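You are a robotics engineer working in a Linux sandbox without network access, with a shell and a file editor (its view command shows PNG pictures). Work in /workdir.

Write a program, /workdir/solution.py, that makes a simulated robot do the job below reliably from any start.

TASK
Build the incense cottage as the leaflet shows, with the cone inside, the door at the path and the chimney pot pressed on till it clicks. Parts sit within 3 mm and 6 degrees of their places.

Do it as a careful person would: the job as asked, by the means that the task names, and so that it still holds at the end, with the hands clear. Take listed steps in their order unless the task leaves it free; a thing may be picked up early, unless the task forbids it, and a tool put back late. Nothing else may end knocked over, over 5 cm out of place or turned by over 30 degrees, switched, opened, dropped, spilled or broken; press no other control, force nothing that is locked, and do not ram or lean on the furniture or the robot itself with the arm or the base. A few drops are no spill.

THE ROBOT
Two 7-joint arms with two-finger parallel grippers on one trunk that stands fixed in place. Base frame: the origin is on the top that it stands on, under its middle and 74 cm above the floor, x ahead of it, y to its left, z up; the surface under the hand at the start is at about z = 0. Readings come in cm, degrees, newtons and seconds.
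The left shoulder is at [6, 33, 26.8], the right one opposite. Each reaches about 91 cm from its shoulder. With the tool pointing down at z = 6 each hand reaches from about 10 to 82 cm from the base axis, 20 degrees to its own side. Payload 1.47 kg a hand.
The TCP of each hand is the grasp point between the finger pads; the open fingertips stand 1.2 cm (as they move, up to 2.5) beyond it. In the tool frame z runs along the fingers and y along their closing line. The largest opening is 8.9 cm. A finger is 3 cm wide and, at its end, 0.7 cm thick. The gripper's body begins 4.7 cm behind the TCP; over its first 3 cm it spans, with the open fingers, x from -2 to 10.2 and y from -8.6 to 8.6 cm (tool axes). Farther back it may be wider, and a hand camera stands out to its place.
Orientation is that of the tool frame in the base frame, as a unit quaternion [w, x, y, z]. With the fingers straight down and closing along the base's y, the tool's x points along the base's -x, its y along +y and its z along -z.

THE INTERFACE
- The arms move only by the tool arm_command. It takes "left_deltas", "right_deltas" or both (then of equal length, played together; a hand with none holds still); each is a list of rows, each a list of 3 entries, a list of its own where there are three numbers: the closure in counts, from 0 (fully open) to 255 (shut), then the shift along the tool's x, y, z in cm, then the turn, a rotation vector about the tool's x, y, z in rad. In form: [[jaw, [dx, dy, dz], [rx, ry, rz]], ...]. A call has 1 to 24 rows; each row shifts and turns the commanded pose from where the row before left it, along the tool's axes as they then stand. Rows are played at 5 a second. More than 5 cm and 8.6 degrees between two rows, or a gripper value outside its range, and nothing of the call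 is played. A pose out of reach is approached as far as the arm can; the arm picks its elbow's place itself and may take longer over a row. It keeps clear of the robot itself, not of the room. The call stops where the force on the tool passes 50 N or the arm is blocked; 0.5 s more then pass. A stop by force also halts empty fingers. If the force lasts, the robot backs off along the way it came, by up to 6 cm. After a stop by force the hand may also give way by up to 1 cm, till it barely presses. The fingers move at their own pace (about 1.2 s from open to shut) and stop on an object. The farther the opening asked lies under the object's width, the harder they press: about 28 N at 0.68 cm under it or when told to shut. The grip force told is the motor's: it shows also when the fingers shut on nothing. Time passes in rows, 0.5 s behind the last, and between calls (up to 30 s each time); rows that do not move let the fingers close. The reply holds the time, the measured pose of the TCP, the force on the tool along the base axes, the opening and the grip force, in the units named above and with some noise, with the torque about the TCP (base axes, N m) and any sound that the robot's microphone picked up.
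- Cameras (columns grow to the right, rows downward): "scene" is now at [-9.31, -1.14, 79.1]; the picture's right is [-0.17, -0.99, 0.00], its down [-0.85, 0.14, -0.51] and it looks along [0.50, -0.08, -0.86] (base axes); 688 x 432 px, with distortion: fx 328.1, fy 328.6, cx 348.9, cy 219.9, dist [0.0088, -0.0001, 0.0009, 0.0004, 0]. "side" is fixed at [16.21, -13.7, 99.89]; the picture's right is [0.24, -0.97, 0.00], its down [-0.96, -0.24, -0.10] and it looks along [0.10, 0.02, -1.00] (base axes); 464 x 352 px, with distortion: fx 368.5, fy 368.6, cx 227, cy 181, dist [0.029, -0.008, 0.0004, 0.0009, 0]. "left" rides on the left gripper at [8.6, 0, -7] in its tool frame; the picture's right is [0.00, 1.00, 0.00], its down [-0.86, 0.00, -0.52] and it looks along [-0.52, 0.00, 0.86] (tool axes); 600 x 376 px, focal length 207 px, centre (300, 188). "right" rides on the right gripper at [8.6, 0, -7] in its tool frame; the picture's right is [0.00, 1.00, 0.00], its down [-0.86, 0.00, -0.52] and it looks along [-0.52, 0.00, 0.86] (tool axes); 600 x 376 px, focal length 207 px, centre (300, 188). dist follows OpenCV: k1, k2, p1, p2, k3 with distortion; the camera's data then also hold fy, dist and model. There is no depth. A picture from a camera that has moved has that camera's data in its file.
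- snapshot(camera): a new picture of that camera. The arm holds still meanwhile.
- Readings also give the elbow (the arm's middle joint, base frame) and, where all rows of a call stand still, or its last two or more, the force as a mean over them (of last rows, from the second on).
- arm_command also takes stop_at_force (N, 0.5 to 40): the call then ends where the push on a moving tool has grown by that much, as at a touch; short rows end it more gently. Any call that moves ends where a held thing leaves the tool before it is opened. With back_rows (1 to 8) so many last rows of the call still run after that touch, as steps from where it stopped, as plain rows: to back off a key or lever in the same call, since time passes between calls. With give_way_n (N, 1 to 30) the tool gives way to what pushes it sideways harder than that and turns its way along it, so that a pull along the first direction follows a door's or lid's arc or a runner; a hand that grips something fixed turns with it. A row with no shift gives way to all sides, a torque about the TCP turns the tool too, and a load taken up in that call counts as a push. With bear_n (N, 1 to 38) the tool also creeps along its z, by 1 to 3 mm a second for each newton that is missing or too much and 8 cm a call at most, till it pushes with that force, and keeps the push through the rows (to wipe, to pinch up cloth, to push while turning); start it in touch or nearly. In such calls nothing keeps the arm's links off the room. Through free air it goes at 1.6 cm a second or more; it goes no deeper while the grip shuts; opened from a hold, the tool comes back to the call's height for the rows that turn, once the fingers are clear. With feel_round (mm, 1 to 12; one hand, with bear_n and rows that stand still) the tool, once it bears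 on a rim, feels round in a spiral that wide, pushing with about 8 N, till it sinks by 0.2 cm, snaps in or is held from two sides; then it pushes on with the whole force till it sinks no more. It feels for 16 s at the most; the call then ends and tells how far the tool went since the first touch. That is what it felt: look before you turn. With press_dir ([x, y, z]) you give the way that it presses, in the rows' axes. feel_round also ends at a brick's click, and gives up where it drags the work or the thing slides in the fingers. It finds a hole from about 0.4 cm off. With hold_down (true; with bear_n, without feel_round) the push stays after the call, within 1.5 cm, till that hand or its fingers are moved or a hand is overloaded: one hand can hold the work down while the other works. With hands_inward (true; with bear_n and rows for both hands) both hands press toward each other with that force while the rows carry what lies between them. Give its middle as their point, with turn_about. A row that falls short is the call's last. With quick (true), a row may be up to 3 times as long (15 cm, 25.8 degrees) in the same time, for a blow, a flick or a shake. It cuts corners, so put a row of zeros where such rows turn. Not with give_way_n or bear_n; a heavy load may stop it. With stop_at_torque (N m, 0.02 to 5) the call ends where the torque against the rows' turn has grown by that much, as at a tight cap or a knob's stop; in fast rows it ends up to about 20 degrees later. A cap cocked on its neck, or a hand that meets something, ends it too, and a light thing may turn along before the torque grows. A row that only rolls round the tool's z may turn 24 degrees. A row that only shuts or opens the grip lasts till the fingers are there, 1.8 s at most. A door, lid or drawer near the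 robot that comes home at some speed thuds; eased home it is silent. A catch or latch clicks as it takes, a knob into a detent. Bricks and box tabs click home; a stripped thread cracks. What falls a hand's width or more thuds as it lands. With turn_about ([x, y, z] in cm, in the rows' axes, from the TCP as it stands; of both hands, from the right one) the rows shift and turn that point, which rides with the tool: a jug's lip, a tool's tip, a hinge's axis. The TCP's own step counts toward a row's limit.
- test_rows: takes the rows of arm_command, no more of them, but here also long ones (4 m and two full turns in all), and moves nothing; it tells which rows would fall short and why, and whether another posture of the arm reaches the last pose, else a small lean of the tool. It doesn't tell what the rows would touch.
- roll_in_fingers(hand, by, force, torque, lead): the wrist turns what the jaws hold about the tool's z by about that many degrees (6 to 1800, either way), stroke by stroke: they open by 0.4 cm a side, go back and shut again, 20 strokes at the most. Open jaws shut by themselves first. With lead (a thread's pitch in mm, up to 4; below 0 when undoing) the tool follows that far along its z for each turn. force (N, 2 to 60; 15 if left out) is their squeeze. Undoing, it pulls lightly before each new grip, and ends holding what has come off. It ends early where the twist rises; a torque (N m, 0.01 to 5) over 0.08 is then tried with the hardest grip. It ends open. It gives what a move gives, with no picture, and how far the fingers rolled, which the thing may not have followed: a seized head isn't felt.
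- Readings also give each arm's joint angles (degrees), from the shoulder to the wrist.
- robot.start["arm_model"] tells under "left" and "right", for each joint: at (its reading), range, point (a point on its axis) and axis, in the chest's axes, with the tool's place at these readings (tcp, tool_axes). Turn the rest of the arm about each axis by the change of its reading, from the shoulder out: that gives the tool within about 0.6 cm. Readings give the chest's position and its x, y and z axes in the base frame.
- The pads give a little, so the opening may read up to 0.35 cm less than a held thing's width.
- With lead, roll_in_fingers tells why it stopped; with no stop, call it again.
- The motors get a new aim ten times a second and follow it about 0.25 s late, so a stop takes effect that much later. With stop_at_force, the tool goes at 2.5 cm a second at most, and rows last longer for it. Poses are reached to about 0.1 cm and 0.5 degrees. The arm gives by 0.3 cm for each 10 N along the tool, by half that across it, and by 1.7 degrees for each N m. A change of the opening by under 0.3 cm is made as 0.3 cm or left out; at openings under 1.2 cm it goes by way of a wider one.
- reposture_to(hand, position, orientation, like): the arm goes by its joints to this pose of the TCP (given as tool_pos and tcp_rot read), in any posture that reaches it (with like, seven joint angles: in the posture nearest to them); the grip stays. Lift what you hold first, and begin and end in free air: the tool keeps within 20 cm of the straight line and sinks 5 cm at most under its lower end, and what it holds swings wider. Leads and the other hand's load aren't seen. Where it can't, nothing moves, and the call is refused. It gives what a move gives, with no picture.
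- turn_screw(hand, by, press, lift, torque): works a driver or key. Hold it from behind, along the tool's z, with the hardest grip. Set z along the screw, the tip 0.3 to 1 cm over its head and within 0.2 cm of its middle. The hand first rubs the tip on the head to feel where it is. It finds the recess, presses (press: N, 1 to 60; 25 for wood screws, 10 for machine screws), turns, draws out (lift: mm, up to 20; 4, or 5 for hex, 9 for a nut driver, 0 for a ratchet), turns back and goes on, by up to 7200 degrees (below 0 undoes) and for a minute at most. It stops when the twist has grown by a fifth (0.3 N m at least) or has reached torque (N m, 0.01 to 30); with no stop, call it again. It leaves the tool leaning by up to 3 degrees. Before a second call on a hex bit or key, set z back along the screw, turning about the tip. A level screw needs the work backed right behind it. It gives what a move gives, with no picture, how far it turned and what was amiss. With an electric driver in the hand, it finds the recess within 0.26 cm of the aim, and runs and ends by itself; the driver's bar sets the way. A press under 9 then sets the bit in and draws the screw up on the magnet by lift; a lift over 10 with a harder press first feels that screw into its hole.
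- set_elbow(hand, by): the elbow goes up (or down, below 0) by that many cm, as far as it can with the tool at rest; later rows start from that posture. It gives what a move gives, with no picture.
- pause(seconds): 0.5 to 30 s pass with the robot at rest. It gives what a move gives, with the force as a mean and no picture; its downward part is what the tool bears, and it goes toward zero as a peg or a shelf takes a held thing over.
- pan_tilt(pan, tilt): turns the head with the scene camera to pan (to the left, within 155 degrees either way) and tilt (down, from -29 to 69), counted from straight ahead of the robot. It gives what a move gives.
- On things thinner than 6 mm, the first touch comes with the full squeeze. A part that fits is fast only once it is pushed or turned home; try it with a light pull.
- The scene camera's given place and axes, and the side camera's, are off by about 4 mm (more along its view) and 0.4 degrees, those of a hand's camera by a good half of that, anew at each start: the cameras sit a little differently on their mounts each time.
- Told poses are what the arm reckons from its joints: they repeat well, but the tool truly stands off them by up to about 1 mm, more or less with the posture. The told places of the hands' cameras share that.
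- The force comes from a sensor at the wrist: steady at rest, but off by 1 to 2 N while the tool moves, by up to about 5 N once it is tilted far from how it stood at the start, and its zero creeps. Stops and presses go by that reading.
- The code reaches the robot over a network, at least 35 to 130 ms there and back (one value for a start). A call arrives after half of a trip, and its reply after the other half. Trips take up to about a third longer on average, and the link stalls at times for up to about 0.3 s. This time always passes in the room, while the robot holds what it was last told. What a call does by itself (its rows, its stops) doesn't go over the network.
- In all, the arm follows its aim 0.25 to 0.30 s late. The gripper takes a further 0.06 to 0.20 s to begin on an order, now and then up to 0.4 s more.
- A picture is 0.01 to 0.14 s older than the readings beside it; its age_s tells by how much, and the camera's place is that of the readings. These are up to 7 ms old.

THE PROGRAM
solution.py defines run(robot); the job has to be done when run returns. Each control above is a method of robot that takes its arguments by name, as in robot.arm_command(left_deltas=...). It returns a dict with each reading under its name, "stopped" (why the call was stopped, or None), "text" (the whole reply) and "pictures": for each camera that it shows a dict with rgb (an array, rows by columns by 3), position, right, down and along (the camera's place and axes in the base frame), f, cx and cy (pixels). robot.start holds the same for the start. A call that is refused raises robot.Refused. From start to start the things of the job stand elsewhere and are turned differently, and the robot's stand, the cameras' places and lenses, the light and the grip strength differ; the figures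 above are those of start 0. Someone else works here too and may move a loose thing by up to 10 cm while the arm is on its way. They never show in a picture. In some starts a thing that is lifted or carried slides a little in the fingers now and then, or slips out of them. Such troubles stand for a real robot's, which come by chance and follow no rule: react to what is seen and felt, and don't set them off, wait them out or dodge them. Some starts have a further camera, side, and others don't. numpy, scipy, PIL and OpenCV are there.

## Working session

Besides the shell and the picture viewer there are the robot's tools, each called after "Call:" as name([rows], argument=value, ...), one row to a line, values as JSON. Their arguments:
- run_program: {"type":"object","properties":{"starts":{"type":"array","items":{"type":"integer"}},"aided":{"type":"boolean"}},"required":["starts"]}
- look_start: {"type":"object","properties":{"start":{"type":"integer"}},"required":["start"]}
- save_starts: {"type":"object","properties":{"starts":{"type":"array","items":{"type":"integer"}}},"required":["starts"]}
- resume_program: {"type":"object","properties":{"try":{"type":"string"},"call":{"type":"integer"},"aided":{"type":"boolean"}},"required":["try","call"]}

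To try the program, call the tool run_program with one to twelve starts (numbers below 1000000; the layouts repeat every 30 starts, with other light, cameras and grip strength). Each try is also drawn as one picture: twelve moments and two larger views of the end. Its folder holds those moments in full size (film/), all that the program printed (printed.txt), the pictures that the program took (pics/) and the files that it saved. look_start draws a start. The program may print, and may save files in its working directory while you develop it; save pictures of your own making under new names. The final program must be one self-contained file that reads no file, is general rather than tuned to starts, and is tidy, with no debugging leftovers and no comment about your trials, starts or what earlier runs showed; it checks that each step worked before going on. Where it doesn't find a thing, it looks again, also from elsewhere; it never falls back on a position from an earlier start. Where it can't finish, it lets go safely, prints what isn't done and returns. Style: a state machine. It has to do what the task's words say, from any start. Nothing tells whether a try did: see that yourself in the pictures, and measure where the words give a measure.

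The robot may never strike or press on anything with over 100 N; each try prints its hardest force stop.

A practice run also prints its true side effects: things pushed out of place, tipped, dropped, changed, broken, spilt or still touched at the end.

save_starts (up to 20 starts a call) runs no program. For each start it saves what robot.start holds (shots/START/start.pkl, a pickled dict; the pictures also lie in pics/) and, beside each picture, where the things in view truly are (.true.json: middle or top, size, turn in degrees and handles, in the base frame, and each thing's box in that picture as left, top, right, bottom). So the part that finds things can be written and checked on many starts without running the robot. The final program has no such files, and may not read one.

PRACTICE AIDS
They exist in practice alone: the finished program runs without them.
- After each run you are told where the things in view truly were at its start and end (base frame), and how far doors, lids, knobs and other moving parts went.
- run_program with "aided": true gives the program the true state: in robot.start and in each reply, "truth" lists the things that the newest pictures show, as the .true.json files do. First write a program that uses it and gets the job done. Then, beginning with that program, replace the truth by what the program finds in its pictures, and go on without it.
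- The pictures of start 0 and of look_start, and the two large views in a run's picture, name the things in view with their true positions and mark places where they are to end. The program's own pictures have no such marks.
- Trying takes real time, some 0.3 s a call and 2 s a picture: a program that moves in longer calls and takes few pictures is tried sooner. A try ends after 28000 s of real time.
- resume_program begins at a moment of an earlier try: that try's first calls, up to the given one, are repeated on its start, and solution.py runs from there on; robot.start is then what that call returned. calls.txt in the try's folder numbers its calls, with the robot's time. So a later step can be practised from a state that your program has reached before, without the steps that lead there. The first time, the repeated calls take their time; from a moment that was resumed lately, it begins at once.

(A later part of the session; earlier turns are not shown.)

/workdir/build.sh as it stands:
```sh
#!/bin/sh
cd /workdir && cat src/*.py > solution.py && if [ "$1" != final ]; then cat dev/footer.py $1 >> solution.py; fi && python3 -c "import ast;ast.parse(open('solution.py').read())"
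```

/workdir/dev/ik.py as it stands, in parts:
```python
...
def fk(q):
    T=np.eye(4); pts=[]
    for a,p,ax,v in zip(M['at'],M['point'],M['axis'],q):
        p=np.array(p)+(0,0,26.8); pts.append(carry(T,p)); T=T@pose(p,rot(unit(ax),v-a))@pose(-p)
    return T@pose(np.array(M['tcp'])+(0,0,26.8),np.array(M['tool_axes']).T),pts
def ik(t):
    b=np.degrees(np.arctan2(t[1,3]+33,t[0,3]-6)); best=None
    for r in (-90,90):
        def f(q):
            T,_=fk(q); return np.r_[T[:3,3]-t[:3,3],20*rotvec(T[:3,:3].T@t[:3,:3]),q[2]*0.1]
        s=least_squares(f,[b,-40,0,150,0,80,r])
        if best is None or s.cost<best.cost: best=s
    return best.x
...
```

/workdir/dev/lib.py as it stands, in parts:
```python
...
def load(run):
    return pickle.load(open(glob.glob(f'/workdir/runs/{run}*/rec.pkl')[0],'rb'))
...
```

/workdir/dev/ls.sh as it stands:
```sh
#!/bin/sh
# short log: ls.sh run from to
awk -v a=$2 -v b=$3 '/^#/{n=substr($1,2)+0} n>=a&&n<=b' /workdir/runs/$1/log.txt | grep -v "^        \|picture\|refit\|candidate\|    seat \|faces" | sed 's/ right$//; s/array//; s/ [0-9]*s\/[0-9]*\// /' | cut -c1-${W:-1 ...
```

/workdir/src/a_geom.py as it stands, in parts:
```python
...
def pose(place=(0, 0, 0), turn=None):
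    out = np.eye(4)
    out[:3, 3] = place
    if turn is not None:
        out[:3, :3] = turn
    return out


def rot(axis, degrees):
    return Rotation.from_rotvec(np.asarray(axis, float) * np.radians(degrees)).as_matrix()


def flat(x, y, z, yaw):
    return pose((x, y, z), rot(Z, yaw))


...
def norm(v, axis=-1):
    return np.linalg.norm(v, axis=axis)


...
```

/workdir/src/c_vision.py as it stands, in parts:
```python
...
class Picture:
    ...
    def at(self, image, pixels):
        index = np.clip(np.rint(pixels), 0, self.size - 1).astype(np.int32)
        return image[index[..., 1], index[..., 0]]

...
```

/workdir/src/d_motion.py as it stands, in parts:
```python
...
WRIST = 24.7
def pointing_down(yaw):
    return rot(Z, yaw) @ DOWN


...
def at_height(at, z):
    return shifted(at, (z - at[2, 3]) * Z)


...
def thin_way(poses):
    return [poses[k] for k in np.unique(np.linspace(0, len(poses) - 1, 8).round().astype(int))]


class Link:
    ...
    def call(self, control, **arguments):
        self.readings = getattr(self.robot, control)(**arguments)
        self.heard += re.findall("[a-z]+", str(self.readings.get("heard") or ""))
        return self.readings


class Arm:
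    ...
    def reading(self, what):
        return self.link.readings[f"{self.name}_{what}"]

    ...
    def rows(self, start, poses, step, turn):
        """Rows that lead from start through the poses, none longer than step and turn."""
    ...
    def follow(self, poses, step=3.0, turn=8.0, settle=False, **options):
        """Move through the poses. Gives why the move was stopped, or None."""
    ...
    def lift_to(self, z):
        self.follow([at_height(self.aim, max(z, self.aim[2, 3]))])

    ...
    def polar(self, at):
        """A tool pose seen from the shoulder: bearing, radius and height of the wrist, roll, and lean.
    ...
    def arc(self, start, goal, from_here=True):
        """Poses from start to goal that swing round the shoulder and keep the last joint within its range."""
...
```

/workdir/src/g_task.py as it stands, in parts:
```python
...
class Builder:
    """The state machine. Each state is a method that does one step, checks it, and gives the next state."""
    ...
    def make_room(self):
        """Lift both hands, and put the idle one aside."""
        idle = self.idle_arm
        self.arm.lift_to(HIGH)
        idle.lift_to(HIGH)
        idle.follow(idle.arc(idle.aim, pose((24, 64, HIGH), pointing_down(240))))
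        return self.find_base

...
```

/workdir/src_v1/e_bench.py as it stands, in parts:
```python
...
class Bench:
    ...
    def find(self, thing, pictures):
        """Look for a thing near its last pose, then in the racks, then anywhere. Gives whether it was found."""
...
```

```bash
cd /workdir && dev/ls.sh 039_start60 116 175 | cut -c1-330; echo; dev/ls.sh 039_start61 25 330 | grep -v "align\|verify [a-z -]*$\|approach [a-z -]*$\|carry [a-z -]*$" | cut -c1-230
```

```text
#116 76 carry roof
#117 76 lost roof | LOST roof [39.48 -8.97 17.76]
#118 76 survey roof | fallen roof 0.8 (([50.4, -9.6,  2.6]), 123)
#120 90 examine roof | fallen roof 0.8 (([50.4, -9.5,  2.6]), 122)
#121 97 plan roof | option 1.6 table [18. 10.  4.] makeshift tilts 0 0 rolls 48.0 197.0
#122 103 approach roof
#123 103 take roof | gripped 2.58 [-0.6, -0.8, 4.4] [ 0.014 -0.014  0.105]
#124 104 carry roof
#125 104 align roof | in hand 0.75 [ 0.03 -0.   -0.03] [ 0.  -0.  -0.1]
#126 104 insert roof | insert True short [-0.04  0.05  0.03] []
#128 104 verify roof
#130 105 examine roof | fallen roof 0.83 (([18. ,  7.2,  2.6]), 123)
#131 110 plan roof | option 10.5 table [15. 10.  0.] makeshift tilts 69 54 rolls 221.0 126.0
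#132 111 approach roof | ELBOW 20.4 [18.48, 4.32, 14.75] | SET elbow [27.61, -52.51, 32.91]
#133 111 take roof | ELBOW 30.7 [18.1, 3.82, 11.42] | STOP  the arm was blocked (forearm on something outside); the commanded pose is now the measure | TAKE FAILED stopped in row 16 (right hand): the arm was blocked (forearm on something outside); the commanded pose is now the 
#134 111 survey roof | ELBOW 33.5 [18.04, 3.78, 23.99] | fallen roof 0.88 (([18.1,  7.6,  2.6]), 123)
#136 119 examine roof | fallen roof 0.81 (([18. ,  7.5,  2.6]), 123)
#137 124 plan roof | option 28.7 table [15. 10.  0.] makeshift tilts 69 54 rolls 221.0 126.0
#138 124 approach roof | ELBOW 26.38 [18.47, 4.57, 14.65] | SET elbow [27.9, -52.21, 33.11]
#139 125 take roof | ELBOW 30.6 [17.98, 4.04, 11.41] | STOP  the arm was blocked (forearm on something outside); the commanded pose is now the measure | TAKE FAILED stopped in row 16 (right hand): the arm was blocked (forearm on something outside); the commanded pose is now the 
#140 125 survey roof | ELBOW 32.9 [17.94, 4.0, 24.03] | fallen roof 0.88 (([18. ,  7.9,  2.6]), 123)
#142 133 examine roof | fallen roof 0.83 (([18. ,  7.8,  2.6]), 123)
#143 138 plan roof | option 1.5 table [15. 13.  4.] makeshift tilts 0 1 rolls 198.0 192.0
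#144 144 approach roof
#145 144 take roof | TAKE FAILED stopped in row 23 (right hand): the force on the tool changed by as much as was asked; the commanded pose now lies
#146 144 survey roof | fallen roof 0.85 (([18. ,  7.9,  2.7]), 123)
#148 152 examine roof | fallen roof 0.81 (([18. ,  7.8,  2.6]), 123)
#149 158 plan roof | option 4.0 table [15. 13.  4.] makeshift tilts 30 29 rolls 206.0 198.0
#150 164 approach roof
#151 165 take roof | TAKE FAILED stopped in row 9 (right hand): the force on the tool changed by as much as was asked; the commanded pose now lies 
#152 165 survey roof | fallen roof 0.89 (([18.1,  7.9,  2.7]), 123)
#154 174 examine roof | fallen roof 0.81 (([18. ,  7.8,  2.6]), 122)
#155 180 plan roof | option 9.7 table [15. -9.  4.] makeshift tilts 0 0 rolls 18.0 312.0
#156 186 approach roof
#157 187 take roof | gripped 2.58 [1.6, 1.0, 0.2] [-0.023 -0.061  0.019]
#158 187 carry roof
#159 188 align roof | in hand 0.12 [ 0.01  0.05 -0.04] [-0.1  0.   0.2]
#160 188 insert roof | insert True short [-0.06 -0.02  0.02] []
#162 188 verify roof
#164 188 examine roof | fallen roof 0.79 (([ 11.9, -10.8,   2.6]), 122)
#165 194 plan roof | option 8.8 table [15. -8.  0.] makeshift tilts 68 54 rolls 58.0 166.0 | unreached right hand would fall short: row 13, 15, 16, 17, 18, 19, 20, 21 (row 13: the arm would meet the robot's body; short 
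#166 195 plan roof | option 8.8 table [ 12. -11.   0.] makeshift tilts 68 54 rolls 58.0 165.0 | unreached right hand would fall short: row 13, 15, 16, 17, 18, 19 (row 13: the arm would meet the robot's body; short by 7.9 c
#167 195 plan roof | option 9.1 table [ 15. -17.   0.] makeshift tilts 68 54 rolls 58.0 193.0 | unreached right hand would fall short: row 13, 17, 18, 19, 20, 21 (row 13: the arm would meet the robot's body; short by 7.9 c
#168 195 plan roof | option 8.8 table [18.  1.  0.] makeshift tilts 68 54 rolls 58.0 164.0 | unreached right hand would fall short: row 13, 15, 16, 17, 18, 19, 20, 21 (row 13: the arm would meet the robot's body; short 
#169 196 plan roof | option 8.8 table [21.  1.  0.] makeshift tilts 68 54 rolls 58.0 224.0 | unreached right hand would fall short: row 13, 16, 17, 18, 19, 20, 21 (row 13: the arm would meet the robot's body; short by 7
#170 196 plan roof | option 9.5 table [ 15. -11.   0.] makeshift tilts 68 54 rolls 58.0 192.0 | unreached right hand would fall short: row 13, 17, 18, 19, 20, 21 (row 13: the arm would meet the robot's body; short by 7.9 c
#171 197 plan roof | option 9.3 table [ 12. -17.   0.] makeshift tilts 68 54 rolls 58.0 225.0 | unreached right hand would fall short: row 13 (row 13: the arm would meet the robot's body; short by 7.9 cm and 0.0 degrees; a
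#172 197 plan roof | option 10.1 table [15.  1.  0.] makeshift tilts 68 54 rolls 58.0 132.0 | unreached right hand would fall short: row 13, 15, 16, 17, 18, 19, 20, 21 (row 13: the arm would meet the robot's body; short 
#173 197 plan roof | option 11.0 table [ 12. -17.   0.] makeshift tilts 68 54 rolls 58.0 133.0 | unreached right hand would fall short: row 13, 14, 17 (row 13: the arm would meet the robot's body; short by 7.9 cm and 0.0 de
#174 198 plan roof | option 12.3 table [ 18. -17.   0.] makeshift tilts 60 62 rolls 60.0 233.0 | unreached right hand would fall short: row 13 (row 13: the arm would meet the robot's body; short by 9.0 cm and 0.0 degrees; a
#175 198 plan roof | option 14.4 table [ 12. -17.   0.] makeshift tilts 68 54 rolls 58.0 169.0 | unreached right hand would fall short: row 13, 16, 17, 18 (row 13: the arm would meet the robot's body; short by 7.9 cm and 0.

#25 32 lost incense cone | LOST incense cone [38.03  0.8  10.26]
#26 32 survey incense cone | fallen incense cone 0.9 (([38.7,  7.6,  0.6]), 99)
#28 36 examine incense cone | fallen incense cone 0.95 (([38.7,  7.5,  0.6]), 99)
#29 39 plan incense cone | option 6.4 table [37.  4.  1.] makeshift tilts 15 17 rolls 38.0 136.0
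#31 44 take incense cone | gripped 0.0 [-0.5, 0.0, 7.8] [-0.038 -0.043 -0.06 ] | TAKE FAILED None 0.03800586225591176
#32 44 survey incense cone | fallen incense cone 0.94 (([39.5,  7.9,  0.6]), 99)
#34 49 examine incense cone | fallen incense cone 0.96 (([39.4,  7.9,  0.6]), 100)
#35 51 plan incense cone | option 3.5 table [14. -6.  1.] makeshift tilts 15 15 rolls 210.0 244.0
#37 57 take incense cone | STOP  the held thing left the tool; the commanded pose is now the measured one | gripped 0.0 [-0.8, 0.5, 2.2] [ 0.018 -0.007  0.01 ] | TAKE FAILED None 0.013208847927310504
#38 57 survey incense cone | fallen incense cone 0.87 (([40.8,  8.5,  0.6]), 100)
#40 61 examine incense cone | fallen incense cone 0.96 (([40.7,  8.4,  0.5]), 100)
#41 64 plan incense cone | option 4.9 table [14. -9.  1.] makeshift tilts 0 2 rolls 22.0 51.0
#43 69 take incense cone | gripped 1.56 [-0.5, 0.7, 1.2] [ 0.033 -0.065  0.004]
#46 70 insert incense cone | insert True short [-0.03 -0.07 -0.03] []
#50 70 examine incense cone | fallen incense cone 0.96 (([ 15.1, -10.8,   0.6]), 100)
#51 73 plan incense cone | option 8.9 table [ 15. -14.   0.] makeshift tilts 59 41 rolls 294.0 193.0
#53 74 take incense cone | gripped 1.03 [-0.8, 2.2, 1.5] [ 0.016 -0.034 -0.029]
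#56 74 insert incense cone | insert True short [ 0.02  0.01 -0.  ] []
#60 74 plan incense cone | option 2.3 burner cup [ 33. -11.   3.]  tilts 0 0 rolls 208.0 74.0
#62 75 take incense cone | gripped 1.27 [-0.6, 0.3, 0.9] [-0.033 -0.042  0.002]
#65 75 insert incense cone | insert True short [ 0.02  0.   -0.01] []
#69 75 plan two-window wall | option 9.1 base [ 37. -10.   2.]  tilts 15 15 rolls 198.0 245.0
#71 76 take two-window wall | gripped 0.89 [-0.7, 0.6, 1.9] [ 0.02  -0.058 -0.044]
#72 76 carry two-window wall | heard thud
#73 76 lost two-window wall | LOST two-window wall [33.52 -0.64 20.27]
#74 76 survey two-window wall | fallen two-window wall 0.95 (([38.5,  9.9,  1.7]), 90)
#76 86 examine two-window wall | fallen two-window wall 0.96 (([38.4,  9.9,  1.6]), 90)
#77 93 plan two-window wall | option 3.2 table [ 15. -14.   0.] makeshift tilts 17 0 rolls 141.0 112.0
#79 97 take two-window wall | gripped 7.44 [-0.4, 0.9, 0.9] [-0.037 -0.012 -0.007]
#82 98 insert two-window wall | insert True short [-0.04 -0.04  0.01] []
#86 98 examine two-window wall | SET elbow [6.91, -47.5, 52.82] | fallen two-window wall 0.93 (([ 15.1, -10.8,   0.4]), 90)
#87 105 plan two-window wall | option 10.9 rack [27.  8.  2.] makeshift tilts 15 75 rolls 198.0 310.0
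#89 106 take two-window wall | gripped 8.4 [-1.4, -1.4, 3.3] [ 0.006 -0.054  0.006]
#90 106 carry two-window wall | heard thud | STOP  the held thing left the tool; the commanded pose is now the measured one | TRAVEL FAILED stopped in row 11 (right hand): the held thing left the tool; the commanded pose is now th
#91 106 lost two-window wall | LOST two-window wall [14.61 -2.71 16.58]
#92 106 survey two-window wall | fallen two-window wall 0.88 (([13.2, -5.9,  0.5]), 90)
#94 137 examine two-window wall | fallen two-window wall 0.93 (([13.1, -6. ,  0.4]), 90)
#95 144 plan two-window wall | option 1.0 table [ 15. -14.   0.] makeshift tilts 15 15 rolls 127.0 126.0
#97 147 take two-window wall | gripped 7.44 [0.2, 0.5, 1.2] [0.014 0.009 0.013]
#98 147 carry two-window wall | STOP  the held thing left the tool; the commanded pose is now the measured one | TRAVEL FAILED stopped in row 6 (right hand): the held thing left the tool; the commanded pose is now the measured one
#99 147 lost two-window wall | LOST two-window wall [ 15.46 -10.84   4.5 ]
#100 147 survey two-window wall | fallen two-window wall 0.81 (([ 15.1, -10.5,   0.4]), 90)
#102 187 examine two-window wall | fallen two-window wall 0.94 (([ 15.1, -10.6,   0.4]), 90)
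#103 193 plan two-window wall | option 11.0 rack [27.  8.  2.] makeshift tilts 15 75 rolls 198.0 310.0
#105 194 take two-window wall | gripped 8.4 [-0.3, -0.6, 1.0] [ 0.019 -0.027  0.022]
#106 194 carry two-window wall | SET elbow [24.51, -14.5, 41.1]
#108 195 insert two-window wall | insert True short [ 0.01 -0.   -0.08] []
#112 195 plan two-window wall | option 8.9 base [ 37. -10.   2.]  tilts 15 15 rolls 198.0 245.0
#114 195 take two-window wall | gripped 0.89 [0.0, 0.2, 1.1] [ 0.087 -0.021  0.027]
#117 195 insert two-window wall | insert True short [-0.01  0.02  0.05] []
#121 196 plan outer end wall | option 1.2 base [33. -6.  2.]  tilts 0 0 rolls 89.0 138.0
#123 196 take outer end wall | gripped 0.89 [0.2, 0.1, 1.1] [ 0.022 -0.001  0.014]
#124 196 carry outer end wall | heard thud
#125 196 lost outer end wall | LOST outer end wall [ 48.33 -31.85  18.91]
#126 196 survey outer end wall
#128 199 plan outer end wall | option 1.3 base [33. -6.  2.]  tilts 0 0 rolls 88.0 138.0
#130 199 take outer end wall | gripped 0.91 [-0.5, -0.1, 0.5] [ 0.006 -0.05  -0.057]
#133 199 insert outer end wall | insert True short [-0.01  0.    0.72] [] | FELT [0.1  0.06 0.01]
#137 200 plan inner end wall | option 0.7 base [ 34. -15.   2.]  tilts 0 0 rolls 89.0 150.0
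#139 200 take inner end wall | gripped 0.89 [-0.1, 0.0, 0.5] [-0.028  0.004 -0.002]
#141 200 lost inner end wall | LOST inner end wall [ 39.8  -23.56  18.85]
#142 200 survey inner end wall
#144 204 plan inner end wall | option 0.7 base [ 34. -15.   2.]  tilts 0 0 rolls 118.0 150.0
#146 204 take inner end wall | gripped 0.89 [-0.3, -0.2, 0.7] [ 0.023  0.066 -0.087]
#149 204 insert inner end wall | insert True short [0.   0.08 0.1 ] []
#153 206 plan door wall | option 2.8 base [ 30. -11.   2.]  tilts 0 0 rolls 189.0 50.0
#155 206 take door wall | gripped 0.89 [-0.3, -0.1, 0.7] [-0.024 -0.008 -0.047]
#156 206 carry door wall | heard thud
#157 206 lost door wall | LOST door wall [27.32 -0.42 18.88]
#158 206 survey door wall | fallen door wall 0.94 (([19.7, -0. ,  4.3]), 89)
#160 214 examine door wall | fallen door wall 0.96 (([19.6, -0.1,  4.2]), 90)
#161 218 plan door wall | option 0.5 table [19. -4.  4.] makeshift tilts 0 0 rolls 109.0 51.0
#163 222 take door wall | gripped 0.89 [-0.6, -0.2, 1.3] [-0.007  0.04  -0.046]
#166 222 insert door wall | insert True short [ 0.01 -0.    0.06] []
#170 222 examine door wall | fallen door wall 0.92 (([18. , -1.9,  4.2]), 90)
#171 226 plan door wall | option 23.2 base [ 30. -11.   2.]  tilts 45 45 rolls 212.0 264.0 | unreached right hand would fall short: row 7, 8, 9, 10, 11, 12, 13 (row 7: the arm would meet the other arm; short by 0.3 cm a | unreache
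#172 226 plan door wall | option 24.5 base [ 30. -11.   2.]  tilts 45 45 rolls 32.0 84.0 | unreached right hand would fall short: row 8, 9, 10, 11, 12, 13 (row 8: the arm would meet the other arm; short by 2.0 cm and  | unreached 
#173 226 plan door wall | option 8.3 rack [22.  9.  2.] makeshift tilts 15 75 rolls 223.0 202.0
#175 227 take door wall | gripped 0.89 [0.2, -0.3, 0.6] [ 0.017 -0.109 -0.006]
#176 227 carry door wall | ELBOW 20.39 [21.43, 4.77, 12.23] | STOP  the arm was blocked; the commanded pose is now the measured one | TRAVEL FAILED stopped in row 21 (right hand): the arm was blocked; the commanded pose is now the
#177 227 survey door wall | SET elbow [-6.41, -35.7, 53.7]
#178 230 carry door wall | ELBOW 31.9 [21.08, 5.05, 12.87] | SET elbow [35.71, -31.8, 29.0]
#180 230 insert door wall | ELBOW 28.28 [20.86, 4.99, 7.19] | insert True short [-0.01  0.01 -0.01] []
#181 230 release door wall | ELBOW 20.51 [20.88, 5.01, 4.88]
#184 230 plan door wall | option 2.8 base [ 30. -11.   2.]  tilts 0 0 rolls 188.0 50.0
#186 231 take door wall | gripped 0.89 [0.6, -0.3, 0.5] [-0.056 -0.01  -0.002]
#189 231 insert door wall | insert True short [-0.   -0.01  0.06] []
#193 232 plan roof | option 0.0 base [ 33. -11.   8.]  tilts 0 0 rolls 59.0 234.0
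#195 232 take roof | gripped 2.59 [-0.9, -0.2, 1.2] [ 0.046 -0.002 -0.032]
#197 233 lost roof | LOST roof [41.98 -7.56 17.61]
#198 233 survey roof | fallen roof 0.66 (([ 43.4, -10.1,   3.9]), 13)
#200 248 examine roof | fallen roof 0.64 (([ 43.7, -10.1,   4.7]), 20)
#201 257 plan roof | option 0.9 base [ 33. -11.   8.]  tilts 6 15 rolls 155.0 46.0
#203 257 take roof | gripped 2.59 [-0.4, -0.6, 1.6] [ 0.025  0.019 -0.036]
#206 259 insert roof | insert True short [ 0.05 -0.03 -0.05] []
#210 260 plan chimney pot | option 0.0 roof [ 33. -11.  15.]  tilts 0 0 rolls 274.0 74.0
#212 260 take chimney pot | gripped 2.35 [0.1, -0.9, 0.9] [-0.013  0.021  0.003]
#213 260 carry chimney pot | heard thud
#214 260 lost chimney pot | LOST chimney pot [ 39.97 -13.69  20.1 ]
#215 260 survey chimney pot | fallen chimney pot 0 False | fallen chimney pot 0.67 (([ 53.9, -13. ,   1.8]), 155)
#217 708 examine chimney pot | fallen chimney pot 0.77 (([ 53.9, -13.1,   1.5]), 151)
#218 713 plan chimney pot
#219 715 drag chimney pot | DRAG [ 53.9 -13.1   5.6] [ 47.9 -13.1   5.6] | dragged [ 47.81 -13.03   3.83] [ 0.9 -0.4  0.5]
#220 718 survey chimney pot | UNSEATED outer end wall 0.81 0.9 0.77 14.0
#222 720 examine outer end wall
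#224 721 plan chimney pot | option 25.7 roof [ 33. -11.  15.]  tilts 45 45 rolls 132.0 50.0 | unreached right hand would fall short: row 17 (row 17: the arm would meet the robot's body; short by 3.3 cm and 9.0 degrees; a
#225 721 plan chimney pot | option 25.7 roof [ 33. -11.  15.]  tilts 45 45 rolls 132.0 284.0
#227 721 take chimney pot | STOP  the arm was blocked (forearm on something outside); the commanded pose is now the measure | TAKE FAILED stopped in row 8 (right hand): the arm was blocked (forearm on something outside); the comma
#228 721 survey chimney pot
#230 724 plan chimney pot | option 4.0 table [ 51. -14.   0.] makeshift tilts 22 22 rolls 164.0 66.0
#232 725 take chimney pot | gripped 2.21 [0.9, -0.6, 2.0] [-0.011 -0.05  -0.076]
#234 725 lost chimney pot | LOST chimney pot [ 52.51 -13.19   4.75]
#235 725 survey chimney pot | STOP  the held thing left the tool; the commanded pose is now the measured one
#237 728 plan chimney pot | option 5.5 table [ 51. -14.   0.] makeshift tilts 22 22 rolls 164.0 66.0
#239 730 survey chimney pot
#241 732 plan chimney pot | option 5.7 table [ 51. -14.   0.] makeshift tilts 22 22 rolls 164.0 66.0
#243 733 survey chimney pot
#245 736 plan chimney pot | option 5.5 table [ 51. -14.   0.] makeshift tilts 22 22 rolls 164.0 66.0
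#247 737 survey chimney pot | UNSEATED outer end wall 0.74 0.85 0.67 11.0
#249 740 examine outer end wall
#251 740 plan chimney pot | option 5.5 table [ 51. -14.   0.] makeshift tilts 22 22 rolls 164.0 66.0
#253 742 survey chimney pot | UNSEATED two-window wall 0.8 0.89 0.24 5.0
#255 744 examine two-window wall
#257 745 plan chimney pot | option 5.2 table [ 51. -14.   0.] makeshift tilts 22 22 rolls 164.0 66.0
#259 746 survey chimney pot
#261 749 plan chimney pot | option 5.7 table [ 51. -14.   0.] makeshift tilts 22 22 rolls 164.0 66.0
#263 750 survey chimney pot
#265 753 plan chimney pot | option 5.5 table [ 51. -14.   0.] makeshift tilts 22 22 rolls 164.0 66.0
#267 754 take chimney pot | TAKE FAILED None None
#268 754 survey chimney pot
#270 757 plan chimney pot | option 9.3 table [ 51. -14.   0.] makeshift tilts 41 41 rolls 191.0 234.0
#271 759 approach chimney pot | unreached right hand would fall short: row 2, 4 (row 2: joint 1, 7 at its end (1 is at the shoulder); short by 1.8 cm and 1.0  | NO DESCENT
#273 759 plan chimney pot | option 10.8 table [ 51. -11.   0.] makeshift tilts 30 30 rolls 293.0 69.0 | unreached right hand would fall short: row 2, 3, 4, 5, 6, 7, 8, 9, 10, 11, 12, 13, 14, 15 (row 2: joint 1, 7 at its end (1 is 
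#274 760 plan chimney pot | option 13.5 table [ 51. -14.   0.] makeshift tilts 15 15 rolls 334.0 239.0 | unreached right hand would fall short: row 2, 3, 4, 5, 6, 7, 8, 9, 10, 11, 12, 13, 14, 15, 16, 17, 18, 19, 20, 21 (row 2: joi
#275 762 plan chimney pot | option 18.2 table [ 51. -14.   0.] makeshift tilts 30 30 rolls 10.0 261.0 | unreached right hand would fall short: row 5, 19, 20, 21 (row 5: joint 1, 5 at its end (1 is at the shoulder); short by 0.1 cm
#276 764 plan chimney pot | option 23.6 table [ 51. -14.   0.] makeshift tilts 22 22 rolls 164.0 66.0 | unreached right hand would fall short: row 3, 4, 5, 6, 7, 8, 9, 10, 11, 12, 19, 20, 21 (row 3: joint 1, 7 at its end (1 is at 
#277 766 plan chimney pot | option 26.0 table [ 51. -14.   0.] makeshift tilts 30 30 rolls 113.0 62.0 | unreached right hand would fall short: row 2, 3, 4, 5, 6, 7, 8, 9, 10, 11, 12, 13, 14, 15, 16, 17, 18, 19, 20, 21 (row 2: join
#278 768 plan chimney pot | option 27.3 table [ 51. -14.   0.] makeshift tilts 41 41 rolls 191.0 234.0 | unreached right hand would fall short: row 5, 6, 7, 8 (row 5: joint 1, 7 at its end (1 is at the shoulder); short by 1.8 cm a
#279 770 plan chimney pot | option 28.8 table [ 51. -11.   0.] makeshift tilts 30 30 rolls 293.0 69.0 | unreached right hand would fall short: row 2, 3, 4, 5, 6, 7, 8, 9, 10, 11, 12, 13, 14, 15 (row 2: joint 1, 7 at its end (1 is 
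#280 772 plan chimney pot | option 31.5 table [ 51. -14.   0.] makeshift tilts 15 15 rolls 334.0 239.0 | unreached right hand would fall short: row 2, 3, 4, 5, 6, 7, 8, 9, 10, 11, 12, 13, 14, 15, 16, 17, 18, 19, 20, 21 (row 2: joi
#281 773 plan chimney pot | option 40.0 table [ 48. -15.   1.] makeshift tilts 30 61 rolls 10.0 52.0 | unreached right hand would fall short: row 5, 17, 18, 19, 20, 21 (row 5: joint 1, 5 at its end (1 is at the shoulder); short b 
#282 780 plan chimney pot | option 50.2 table [ 52. -12.   1.] makeshift tilts 30 61 rolls 293.0 75.0 | unreached right hand would fall short: row 2, 3, 4, 5, 6, 7, 8, 9, 10, 11, 12, 13, 14, 15, 16, 17, 18, 19, 20, 21 (row 2: join
#283 788 plan chimney pot | option 52.0 table [ 52. -15.   1.] makeshift tilts 45 46 rolls 107.0 260.0 | unreached right hand would fall short: row 2, 3, 4, 5, 6, 7, 8, 9, 10, 11, 12, 13, 14, 15, 16, 17, 18, 19, 20, 21 (row 2: joi
#284 795 plan chimney pot | option 53.3 table [ 52. -15.   1.] makeshift tilts 45 46 rolls 192.0 260.0 | unreached right hand would fall short: row 5, 6, 7, 8, 9, 10, 11, 12, 13, 14, 15, 16 (row 5: joint 1, 7 at its end (1 is at t
#285 803 plan chimney pot | option 58.0 table [ 48. -15.   1.] makeshift tilts 30 61 rolls 10.0 52.0 | unreached right hand would fall short: row 5, 17, 18, 19, 20, 21 (row 5: joint 1, 5 at its end (1 is at the shoulder); short b 
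#286 810 plan chimney pot
#287 818 drag chimney pot | DRAG [ 54.2 -12.9   5. ] [ 48.2 -12.9   5. ] | unreached right hand would fall short: row 6, 7, 8, 9, 10 (row 6: joint 7 at its end (1 is at the shoulder); short by 0.1 cm a | DRAG [ 54.2 -12.9   5. ] [
#288 821 finish chimney pot
```

```bash
cd /workdir && cat dev/ik.py | head -40; python3 - <<'E'
import pickle,numpy as np
st=pickle.load(open('/workdir/shots/0/start.pkl','rb'))
m=st['arm_model']['right']; print(type(m)); print(m if not isinstance(m,dict) else {k:v for k,v in m.items()})
print([k for k in st if k!='pictures'])
for run,k in (('039_start61',31),('039_start61',37),('039_start61',43),('039_start61',227),('039_start60',133),('039_start61',176)):
    c=pickle.load(open(f'/workdir/runs/{run}/ck.pkl','rb'))[k]; g=np.array(c['grasp']['tool']); at=np.array(c['things'][c['part']][0]); t=at@g
    print(run,k,round(c['grasp']['width'],2),g[:3,3].round(2),g[:3,1].round(2),'tool',t[:3,3].round(1),'z',t[:3,2].round(2),'wrist',(t[:3,3]-24.7*t[:3,2]).round(),c['foot'])
E
```

```text
exec(open('/workdir/dev/lib.py').read())
from scipy.optimize import least_squares
M=pickle.load(open('/workdir/shots/16/start.pkl','rb'))['arm_model']['right']
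def fk(q):
    T=np.eye(4); pts=[]
    for a,p,ax,v in zip(M['at'],M['point'],M['axis'],q):
        p=np.array(p)+(0,0,26.8); pts.append(carry(T,p)); T=T@pose(p,rot(unit(ax),v-a))@pose(-p)
    return T@pose(np.array(M['tcp'])+(0,0,26.8),np.array(M['tool_axes']).T),pts
def ik(t):
    b=np.degrees(np.arctan2(t[1,3]+33,t[0,3]-6)); best=None
    for r in (-90,90):
        def f(q):
            T,_=fk(q); return np.r_[T[:3,3]-t[:3,3],20*rotvec(T[:3,:3].T@t[:3,:3]),q[2]*0.1]
        s=least_squares(f,[b,-40,0,150,0,80,r])
        if best is None or s.cost<best.cost: best=s
    return best.x
if __name__=='__main__':
  def rep(tag,t):
    q=ik(t); T,p=fk(q); W=t[:3,3]-WRIST*t[:3,2]-(6,-33,26.8)
    print(tag,'r %.1f z %.1f tilt %.0f'%(norm(t[:2,3]-(6,-33)),t[2,3],between(t[:3,2],-Z)),'stretch %.1f wr %.1f'%(norm(W),norm(W[:2])),q[[1,3,4,5]].round(),'d6 %.1f'%norm(p[5]-(6,-33,26.8)))
  for tilt,r in ((0,17.5),(0,20),(15,12),(15,14),(30,10)):
    for z in (2.5,7,14): rep('lim',pose((6+r,-33,z),rot(Y,tilt)@pointing_down(180)))
  for run in ('027_start12','027_start10','023_start9','023_start27','027_start7','027_start6','027_start2','023_start16'):
    for d in load(run):
        if d['state']=='take' and norm(d['tool'][:2,3]-(6,-33))<19: rep(run+' '+d['part'],d['tool'])
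<class 'dict'>
{'at': [-50.63, -33.07, 30.83, 125.22, 16.33, 84.25, 154.28], 'range': [[-175.0, 175.0], [-116.0, 118.0], [-175.0, 175.0], [-3.0, 181.0], [-175.0, 175.0], [-95.0, 178.0], [-175.0, 175.0]], 'point': [[6.0, -33.0, 0.0], [6.0, -33.0, 0.0], [-4.14, -20.64, 24.56], [0.34, -21.86, 27.02], [32.65, -35.02, 30.97], [32.65, -35.02, 30.97], [39.49, -38.32, 21.27]], 'axis': [[0.0, 0.0, 1.0], [0.773, 0.6344, 0.0], [-0.3461, 0.4218, 0.838], [0.3914, 0.8767, -0.2796], [0.8962, -0.4322, -0.1006], [0.4344, 0.9007, 0.0001], [-0.0004, 0.0003, -1.0]], 'slides': [False, False, False, False, False, False, False], 'tcp': [39.48, -38.31, 6.29], 'tool_axes': [[-1.0, 0.0004, 0.0004], [0.0004, 1.0, 0.0003], [-0.0004, 0.0003, -1.0]]}
['stopped', 'text', 'time_s', 'left_tool_pos', 'left_tcp_rot', 'left_ft_force', 'left_wrist_torque', 'left_opening', 'left_grip_force', 'left_joint angles', 'left_elbow', 'right_tool_pos', 'right_tcp_rot', 'right_ft_force', 'right_wrist_torque', 'right_opening', 'right_grip_force', 'right_joint angles', 'right_elbow', 'chest position', 'chest axes', 'head pan, tilt', 'arm_model']
039_start61 31 1.36 [ 1.98 -1.38  1.95] [0.57 0.82 0.  ] tool [38.6  6.9  2.9] z [ 0.03  0.28 -0.96] wrist [38.  0. 27.] 55.68544582138035
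039_start61 37 1.34 [2.41 0.36 1.91] [ 0.15 -0.99  0.  ] tool [39.3  7.2  2.9] z [ 0.06  0.25 -0.97] wrist [38.  1. 27.] 55.68544582138035
039_start61 43 1.56 [ 1.51  0.79 -0.46] [-0.47  0.89  0.  ] tool [41.3 10.2  2.6] z [ 0.  0. -1.] wrist [41. 10. 27.] 55.68544582138035
039_start61 227 2.4 [0.16 0.89 3.32] [-0.98  0.17  0.  ] tool [ 52.9 -12.8   3.4] z [ 0.7  -0.12 -0.71] wrist [ 36. -10.  21.] 55.68544582138035
039_start60 133 2.6 [0.   2.01 6.45] [ 1. -0.  0.] tool [18.   3.8  2.8] z [ 0.    0.93 -0.37] wrist [ 18. -19.  12.] 55.45784953995677
039_start61 176 0.9 [-4.07  0.    2.94] [ 0. -1.  0.] tool [18.  -1.8  8.3] z [ 0.13 -0.22 -0.97] wrist [15.  4. 32.] 55.68544582138035
```

```bash
cd /workdir && cat > dev/x_tilt.py <<'E'
def run(robot):
    b = Builder(robot); arm = b.arm; b.make_room(); out = []
    home = pose((36, -12, 30), pointing_down(200))
    arm.follow(arm.arc(arm.aim, home)); q0 = list(arm.reading("joint angles")); print("home", q0)
    even = int(abs(robot.start["right_tool_pos"][0]) * 100) % 2
    for x, y in [(18, -10), (30, -10), (35, 6), (45, -12), (22, 8), (44, -31), (30, -31)]:
        bearing = np.degrees(np.arctan2(y + 33, x - 6))
        for d in range(0, 360, 45):
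            flip = 180 * ((d // 45 + x) % 2)
            turn = rot(Z, bearing + d) @ rot(Y, -50) @ pointing_down(flip)
            goal = pose((x, y, 17), turn)
            if abs(arm.polar(goal)[3] - 175) > 140: goal = goal @ flat(0, 0, 0, 180)
            if (goal[:3, 3] - 32 * goal[:3, 2])[0] > 56: continue
            way = arm.arc(arm.aim, at_height(goal, 24)) + [goal]
            text = robot.test_rows(right_deltas=arm.rows(arm.aim, thin_way(way), 100, 100))["text"]
            if "fall short" in text: out.append((x, y, d, goal, None, None, text[:140])); continue
            st = arm.follow(way, settle=True)
            out.append((x, y, d, arm.tool, list(arm.reading("joint angles")), list(arm.reading("elbow")), st))
            arm.lift_to(26); arm.follow(arm.arc(arm.aim, home), settle=True)
            q = list(arm.reading("joint angles")); out[-1] += (q,)
            if np.abs(np.array(q) - q0).max() > 25:
                try:
                    r = b.link.call("reposture_to", hand="right", position=home[:3, 3].tolist(), orientation=np.roll(Rotation.from_matrix(home[:3, :3]).as_quat(), 1).tolist(), like=q0)
                    arm.aim = arm.tool; out[-1] += (list(arm.reading("joint angles")),)
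                except robot.Refused as e: out[-1] += (str(e)[:100],)
    _pickle.dump(out, open("tilt.pkl", "wb"))
E
./build.sh dev/x_tilt.py
```

```text
(no output)
```

Call:
run_program(starts=[58], aided=true)

```text
start 58: the program ran to its end; ended at 508 s after 211 calls; force stops 0; side effects: none; picture: runs/040_start58/film.png
truly, at the start (base frame, cm): cottage base middle [36.6, -12.9, 1.2], turned -89.0 degrees; door wall middle [30.2, 10.0, 4.9], turned -93.0 degrees; two-window wall middle [35.4, 9.7, 4.9], turned -93.0 degrees; end wall middle [36.8, -30.7, 4.9], turned -91.0 degrees; end wall middle [42.0, -30.8, 4.9], turned -91.0 degrees; tall fir middle [40.6, 9.4, 6.0], turned -93.0 degrees; short fir middle [31.6, -30.6, 4.5], turned -91.0 degrees; burner cup middle [25.0, -2.2, 1.1], turned -138.0 degrees; incense cone middle [18.8, -26.1, 1.7], turned -42.0 degrees; cottage roof middle [50.5, -8.0, 3.6], turned -90.0 degrees; chimney pot middle [49.1, -35.9, 1.3], turned 153.0 degrees; cottage leaflet middle [64.9, -12.0, 13.3], turned -90.0 degrees; mould divider middle [40.4, -53.5, 4.7], turned -90.0 degrees; mould divider middle [35.8, -53.5, 4.7], turned -90.0 degrees; wall rack middle [35.4, 9.7, 1.0], turned -93.0 degrees; mould divider middle [31.2, -53.5, 4.7], turned -90.0 degrees
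truly, at the end (base frame, cm): cottage base middle [36.6, -12.9, 1.2], turned -89.0 degrees; door wall middle [30.2, 10.0, 4.9], turned -93.0 degrees; two-window wall middle [35.4, 9.7, 4.9], turned -93.0 degrees; end wall middle [36.8, -30.7, 4.9], turned -91.0 degrees; end wall middle [42.0, -30.8, 4.9], turned -91.0 degrees; tall fir middle [40.6, 9.4, 6.0], turned -93.0 degrees; short fir middle [31.6, -30.6, 4.5], turned -91.0 degrees; burner cup middle [25.0, -2.2, 1.1], turned -138.0 degrees; incense cone middle [18.8, -26.1, 1.7], turned -42.0 degrees; cottage roof middle [50.5, -8.0, 3.6], turned -90.0 degrees; chimney pot middle [49.1, -35.9, 1.3], turned 153.0 degrees; panel rack middle [36.8, -30.7, 1.0], turned -91.0 degrees; cottage leaflet middle [64.9, -12.0, 13.3], turned -90.0 degrees; wall rack middle [35.4, 9.7, 1.0], turned -93.0 degrees; vanity slab middle [36.0, 49.0, 1.0], turned -90.0 degrees
home [-9.1, -28.3, 35.7, 126.3, 16.2, 77.9, -0.6]
```

```bash
cd /workdir && cat > dev/t26.py <<'E'
exec(open('/workdir/dev/ik.py').read().split("if __name__")[0])
O=pickle.load(open(sorted(glob.glob('/workdir/runs/*/tilt.pkl'))[-1],'rb'))
if __name__=='__main__':
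  for x,y,d,t,q,el,st,*rest in O:
    W=t[:3,3]-WRIST*t[:3,2]
    if q is None: print(x,y,d,'str %.0f'%norm(W-(6,-33,26.8)),st[st.find('('):][:60]); continue
    T,p=fk(q)
    print(x,y,d,'str %.0f'%norm(W-(6,-33,26.8)),*np.round(q).astype(int),'| el',*np.round(el).astype(int),'| j6-W',*(p[5]-W).round().astype(int),(st or '')[-50:],'DRIFT %s'%np.round(rest[0]).astype(int)[[0,2,4]] if len(rest)>1 else '', rest[1] if len(rest)>1 and isinstance(rest[1],str) else '')
E
python3 dev/t26.py
```

```text
18 -10 0 str 9 (row 8: joint 2, 4 at its end (1 is at the shoulder); short 
18 -10 45 str 19 68 -94 -81 181 -47 56 -48 | el 0 -62 26 | j6-W -4 -5 -4  DRIFT [ 87 -42 -20] 
18 -10 90 str 33 -10 -21 36 151 46 90 28 | el 0 -29 56 | j6-W -5 -1 5   
18 -10 135 str 42 -6 2 49 132 19 93 20 | el 11 -30 56 | j6-W -4 -4 5   
18 -10 180 str 45 3 16 63 123 -7 100 11 | el 16 -28 54 | j6-W -1 -5 6   
18 -10 225 str 42 -16 -12 95 132 -12 91 -28 | el 1 -26 55 | j6-W -2 -5 5   
18 -10 270 str 33 31 -40 65 155 -12 66 -63 | el -11 -38 51 | j6-W -1 -7 3   
18 -10 315 str 19 101 -56 0 180 -57 65 113 | el 10 -54 47 | j6-W 4 -6 2  DRIFT [104 -51 -31] 
30 -10 0 str 15 68 -53 -52 176 -116 17 79 | el 2 -54 47 | j6-W 4 -6 -1  DRIFT [ 89 -42 -21] 
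30 -10 45 str 25 22 -33 -1 168 70 48 -119 | el -5 -37 54 | j6-W -7 3 3   
30 -10 90 str 39 -15 -6 30 140 45 80 38 | el 8 -31 56 | j6-W -6 0 5   
30 -10 135 str 49 -9 16 40 117 15 93 29 | el 19 -32 54 | j6-W -4 -4 5   
30 -10 180 str 53 0 29 51 105 -12 106 16 | el 23 -29 51 | j6-W -2 -5 6   
30 -10 225 str 49 5 25 61 115 -34 105 -7 | el 20 -27 52 | j6-W -1 -5 6   
30 -10 270 str 39 -4 -20 73 143 -29 67 -52 | el -2 -27 55 | j6-W -2 -6 4   
30 -10 315 str 25 39 -37 26 169 -57 34 111 | el -6 -40 53 | j6-W 2 -7 2  DRIFT [ 59 -20  -8] 
35 6 0 str 30 86 0 -32 159 0 -28 0 | el 9 -29 56 | j6-W -3 -4 -6   
35 6 45 str 38 12 -2 29 140 80 42 58 | el 9 -30 56 | j6-W -7 2 3   
35 6 90 str 52 18 20 17 112 43 74 -130 | el 19 -27 53 | j6-W -6 -3 4   
35 6 180 str 68 46 63 30 24 -20 144 9 | el 24 -11 36 | j6-W -2 -5 6 fell short  
35 6 225 str 64 41 49 42 71 -46 120 -17 | el 22 -14 43 | j6-W -1 -5 6   
35 6 270 str 52 24 32 59 109 -66 96 142 | el 20 -22 50 | j6-W 0 -6 5   
35 6 315 str 38 7 -3 58 140 -77 38 -60 | el 7 -28 56 | j6-W 3 -6 3   
45 -12 0 str 26 64 -9 -32 167 13 -31 -11 | el 8 -34 56 | j6-W -5 -1 -6   
45 -12 45 str 34 -21 -11 34 148 82 48 57 | el 6 -30 56 | j6-W -5 4 3   
45 -12 225 str 60 10 42 46 85 -42 115 -13 | el 27 -26 46 | j6-W -3 -4 6   
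45 -12 270 str 49 -58 -56 95 124 8 59 94 | el -3 -9 43 | j6-W -7 -4 0   
45 -12 315 str 34 -24 -22 62 149 -64 24 -66 | el 0 -25 55 | j6-W 0 -7 2   
22 8 0 str 26 12 -27 66 151 132 14 -110 | el -6 -31 54 | j6-W -6 4 2   
22 8 45 str 34 32 -10 22 148 81 46 -123 | el 4 -32 56 | j6-W -7 0 3   
22 8 90 str 48 3 16 47 122 38 70 51 | el 17 -28 54 | j6-W -5 -4 4   
22 8 135 str 59 19 42 48 90 4 98 45 | el 26 -22 46 | j6-W -1 -6 4   
22 8 180 str 63 38 54 53 70 -24 122 22 | el 24 -14 41 | j6-W 1 -5 5   
22 8 225 str 59 (row 8: the arm would meet the other arm; short by 1.5 cm an
22 8 270 str 48 (row 8: the arm would meet the other arm; short by 1.5 cm an
22 8 315 str 34 2 -58 90 153 42 15 37 | el -19 -29 42 | j6-W -2 -6 -5   
44 -31 0 str 20 28 -22 -17 178 23 -30 -18 | el 1 -37 56 | j6-W -5 2 -6   
44 -31 45 str 29 -1 -22 -13 160 72 40 -120 | el 0 -34 56 | j6-W -3 6 3   
44 -31 90 str 43 -39 3 17 132 45 76 42 | el 12 -36 56 | j6-W -5 3 4   
44 -31 270 str 43 -20 4 48 132 -48 79 -40 | el 13 -31 56 | j6-W -5 -4 4   
44 -31 315 str 29 -45 -56 79 165 25 16 52 | el -7 -12 44 | j6-W -6 -2 -4   
30 -31 0 str 8 (row 7: the arm would meet the robot's body; short by 3.0 cm
30 -31 45 str 18 4 -116 -93 181 -58 78 -41 | el -20 -40 14 | j6-W -6 0 -4  DRIFT [ 67 -26 -11] 
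30 -31 90 str 31 -37 -20 4 155 39 84 34 | el 2 -29 56 | j6-W -5 4 5   
30 -31 135 str 40 -28 -2 13 135 19 94 18 | el 10 -34 56 | j6-W -5 1 6   
30 -31 180 str 43 -20 4 25 128 -1 98 1 | el 13 -33 56 | j6-W -5 -1 6   
30 -31 225 str 40 -13 -2 38 135 -18 93 -19 | el 10 -31 56 | j6-W -5 -2 6   
30 -31 270 str 31 -1 -27 41 156 -26 74 -48 | el -4 -29 55 | j6-W -5 -4 4   
30 -31 315 str 18 57 -63 -8 181 -59 78 116 | el -6 -53 45 | j6-W -3 -7 3  DRIFT [ 90 -43 -22] 
```

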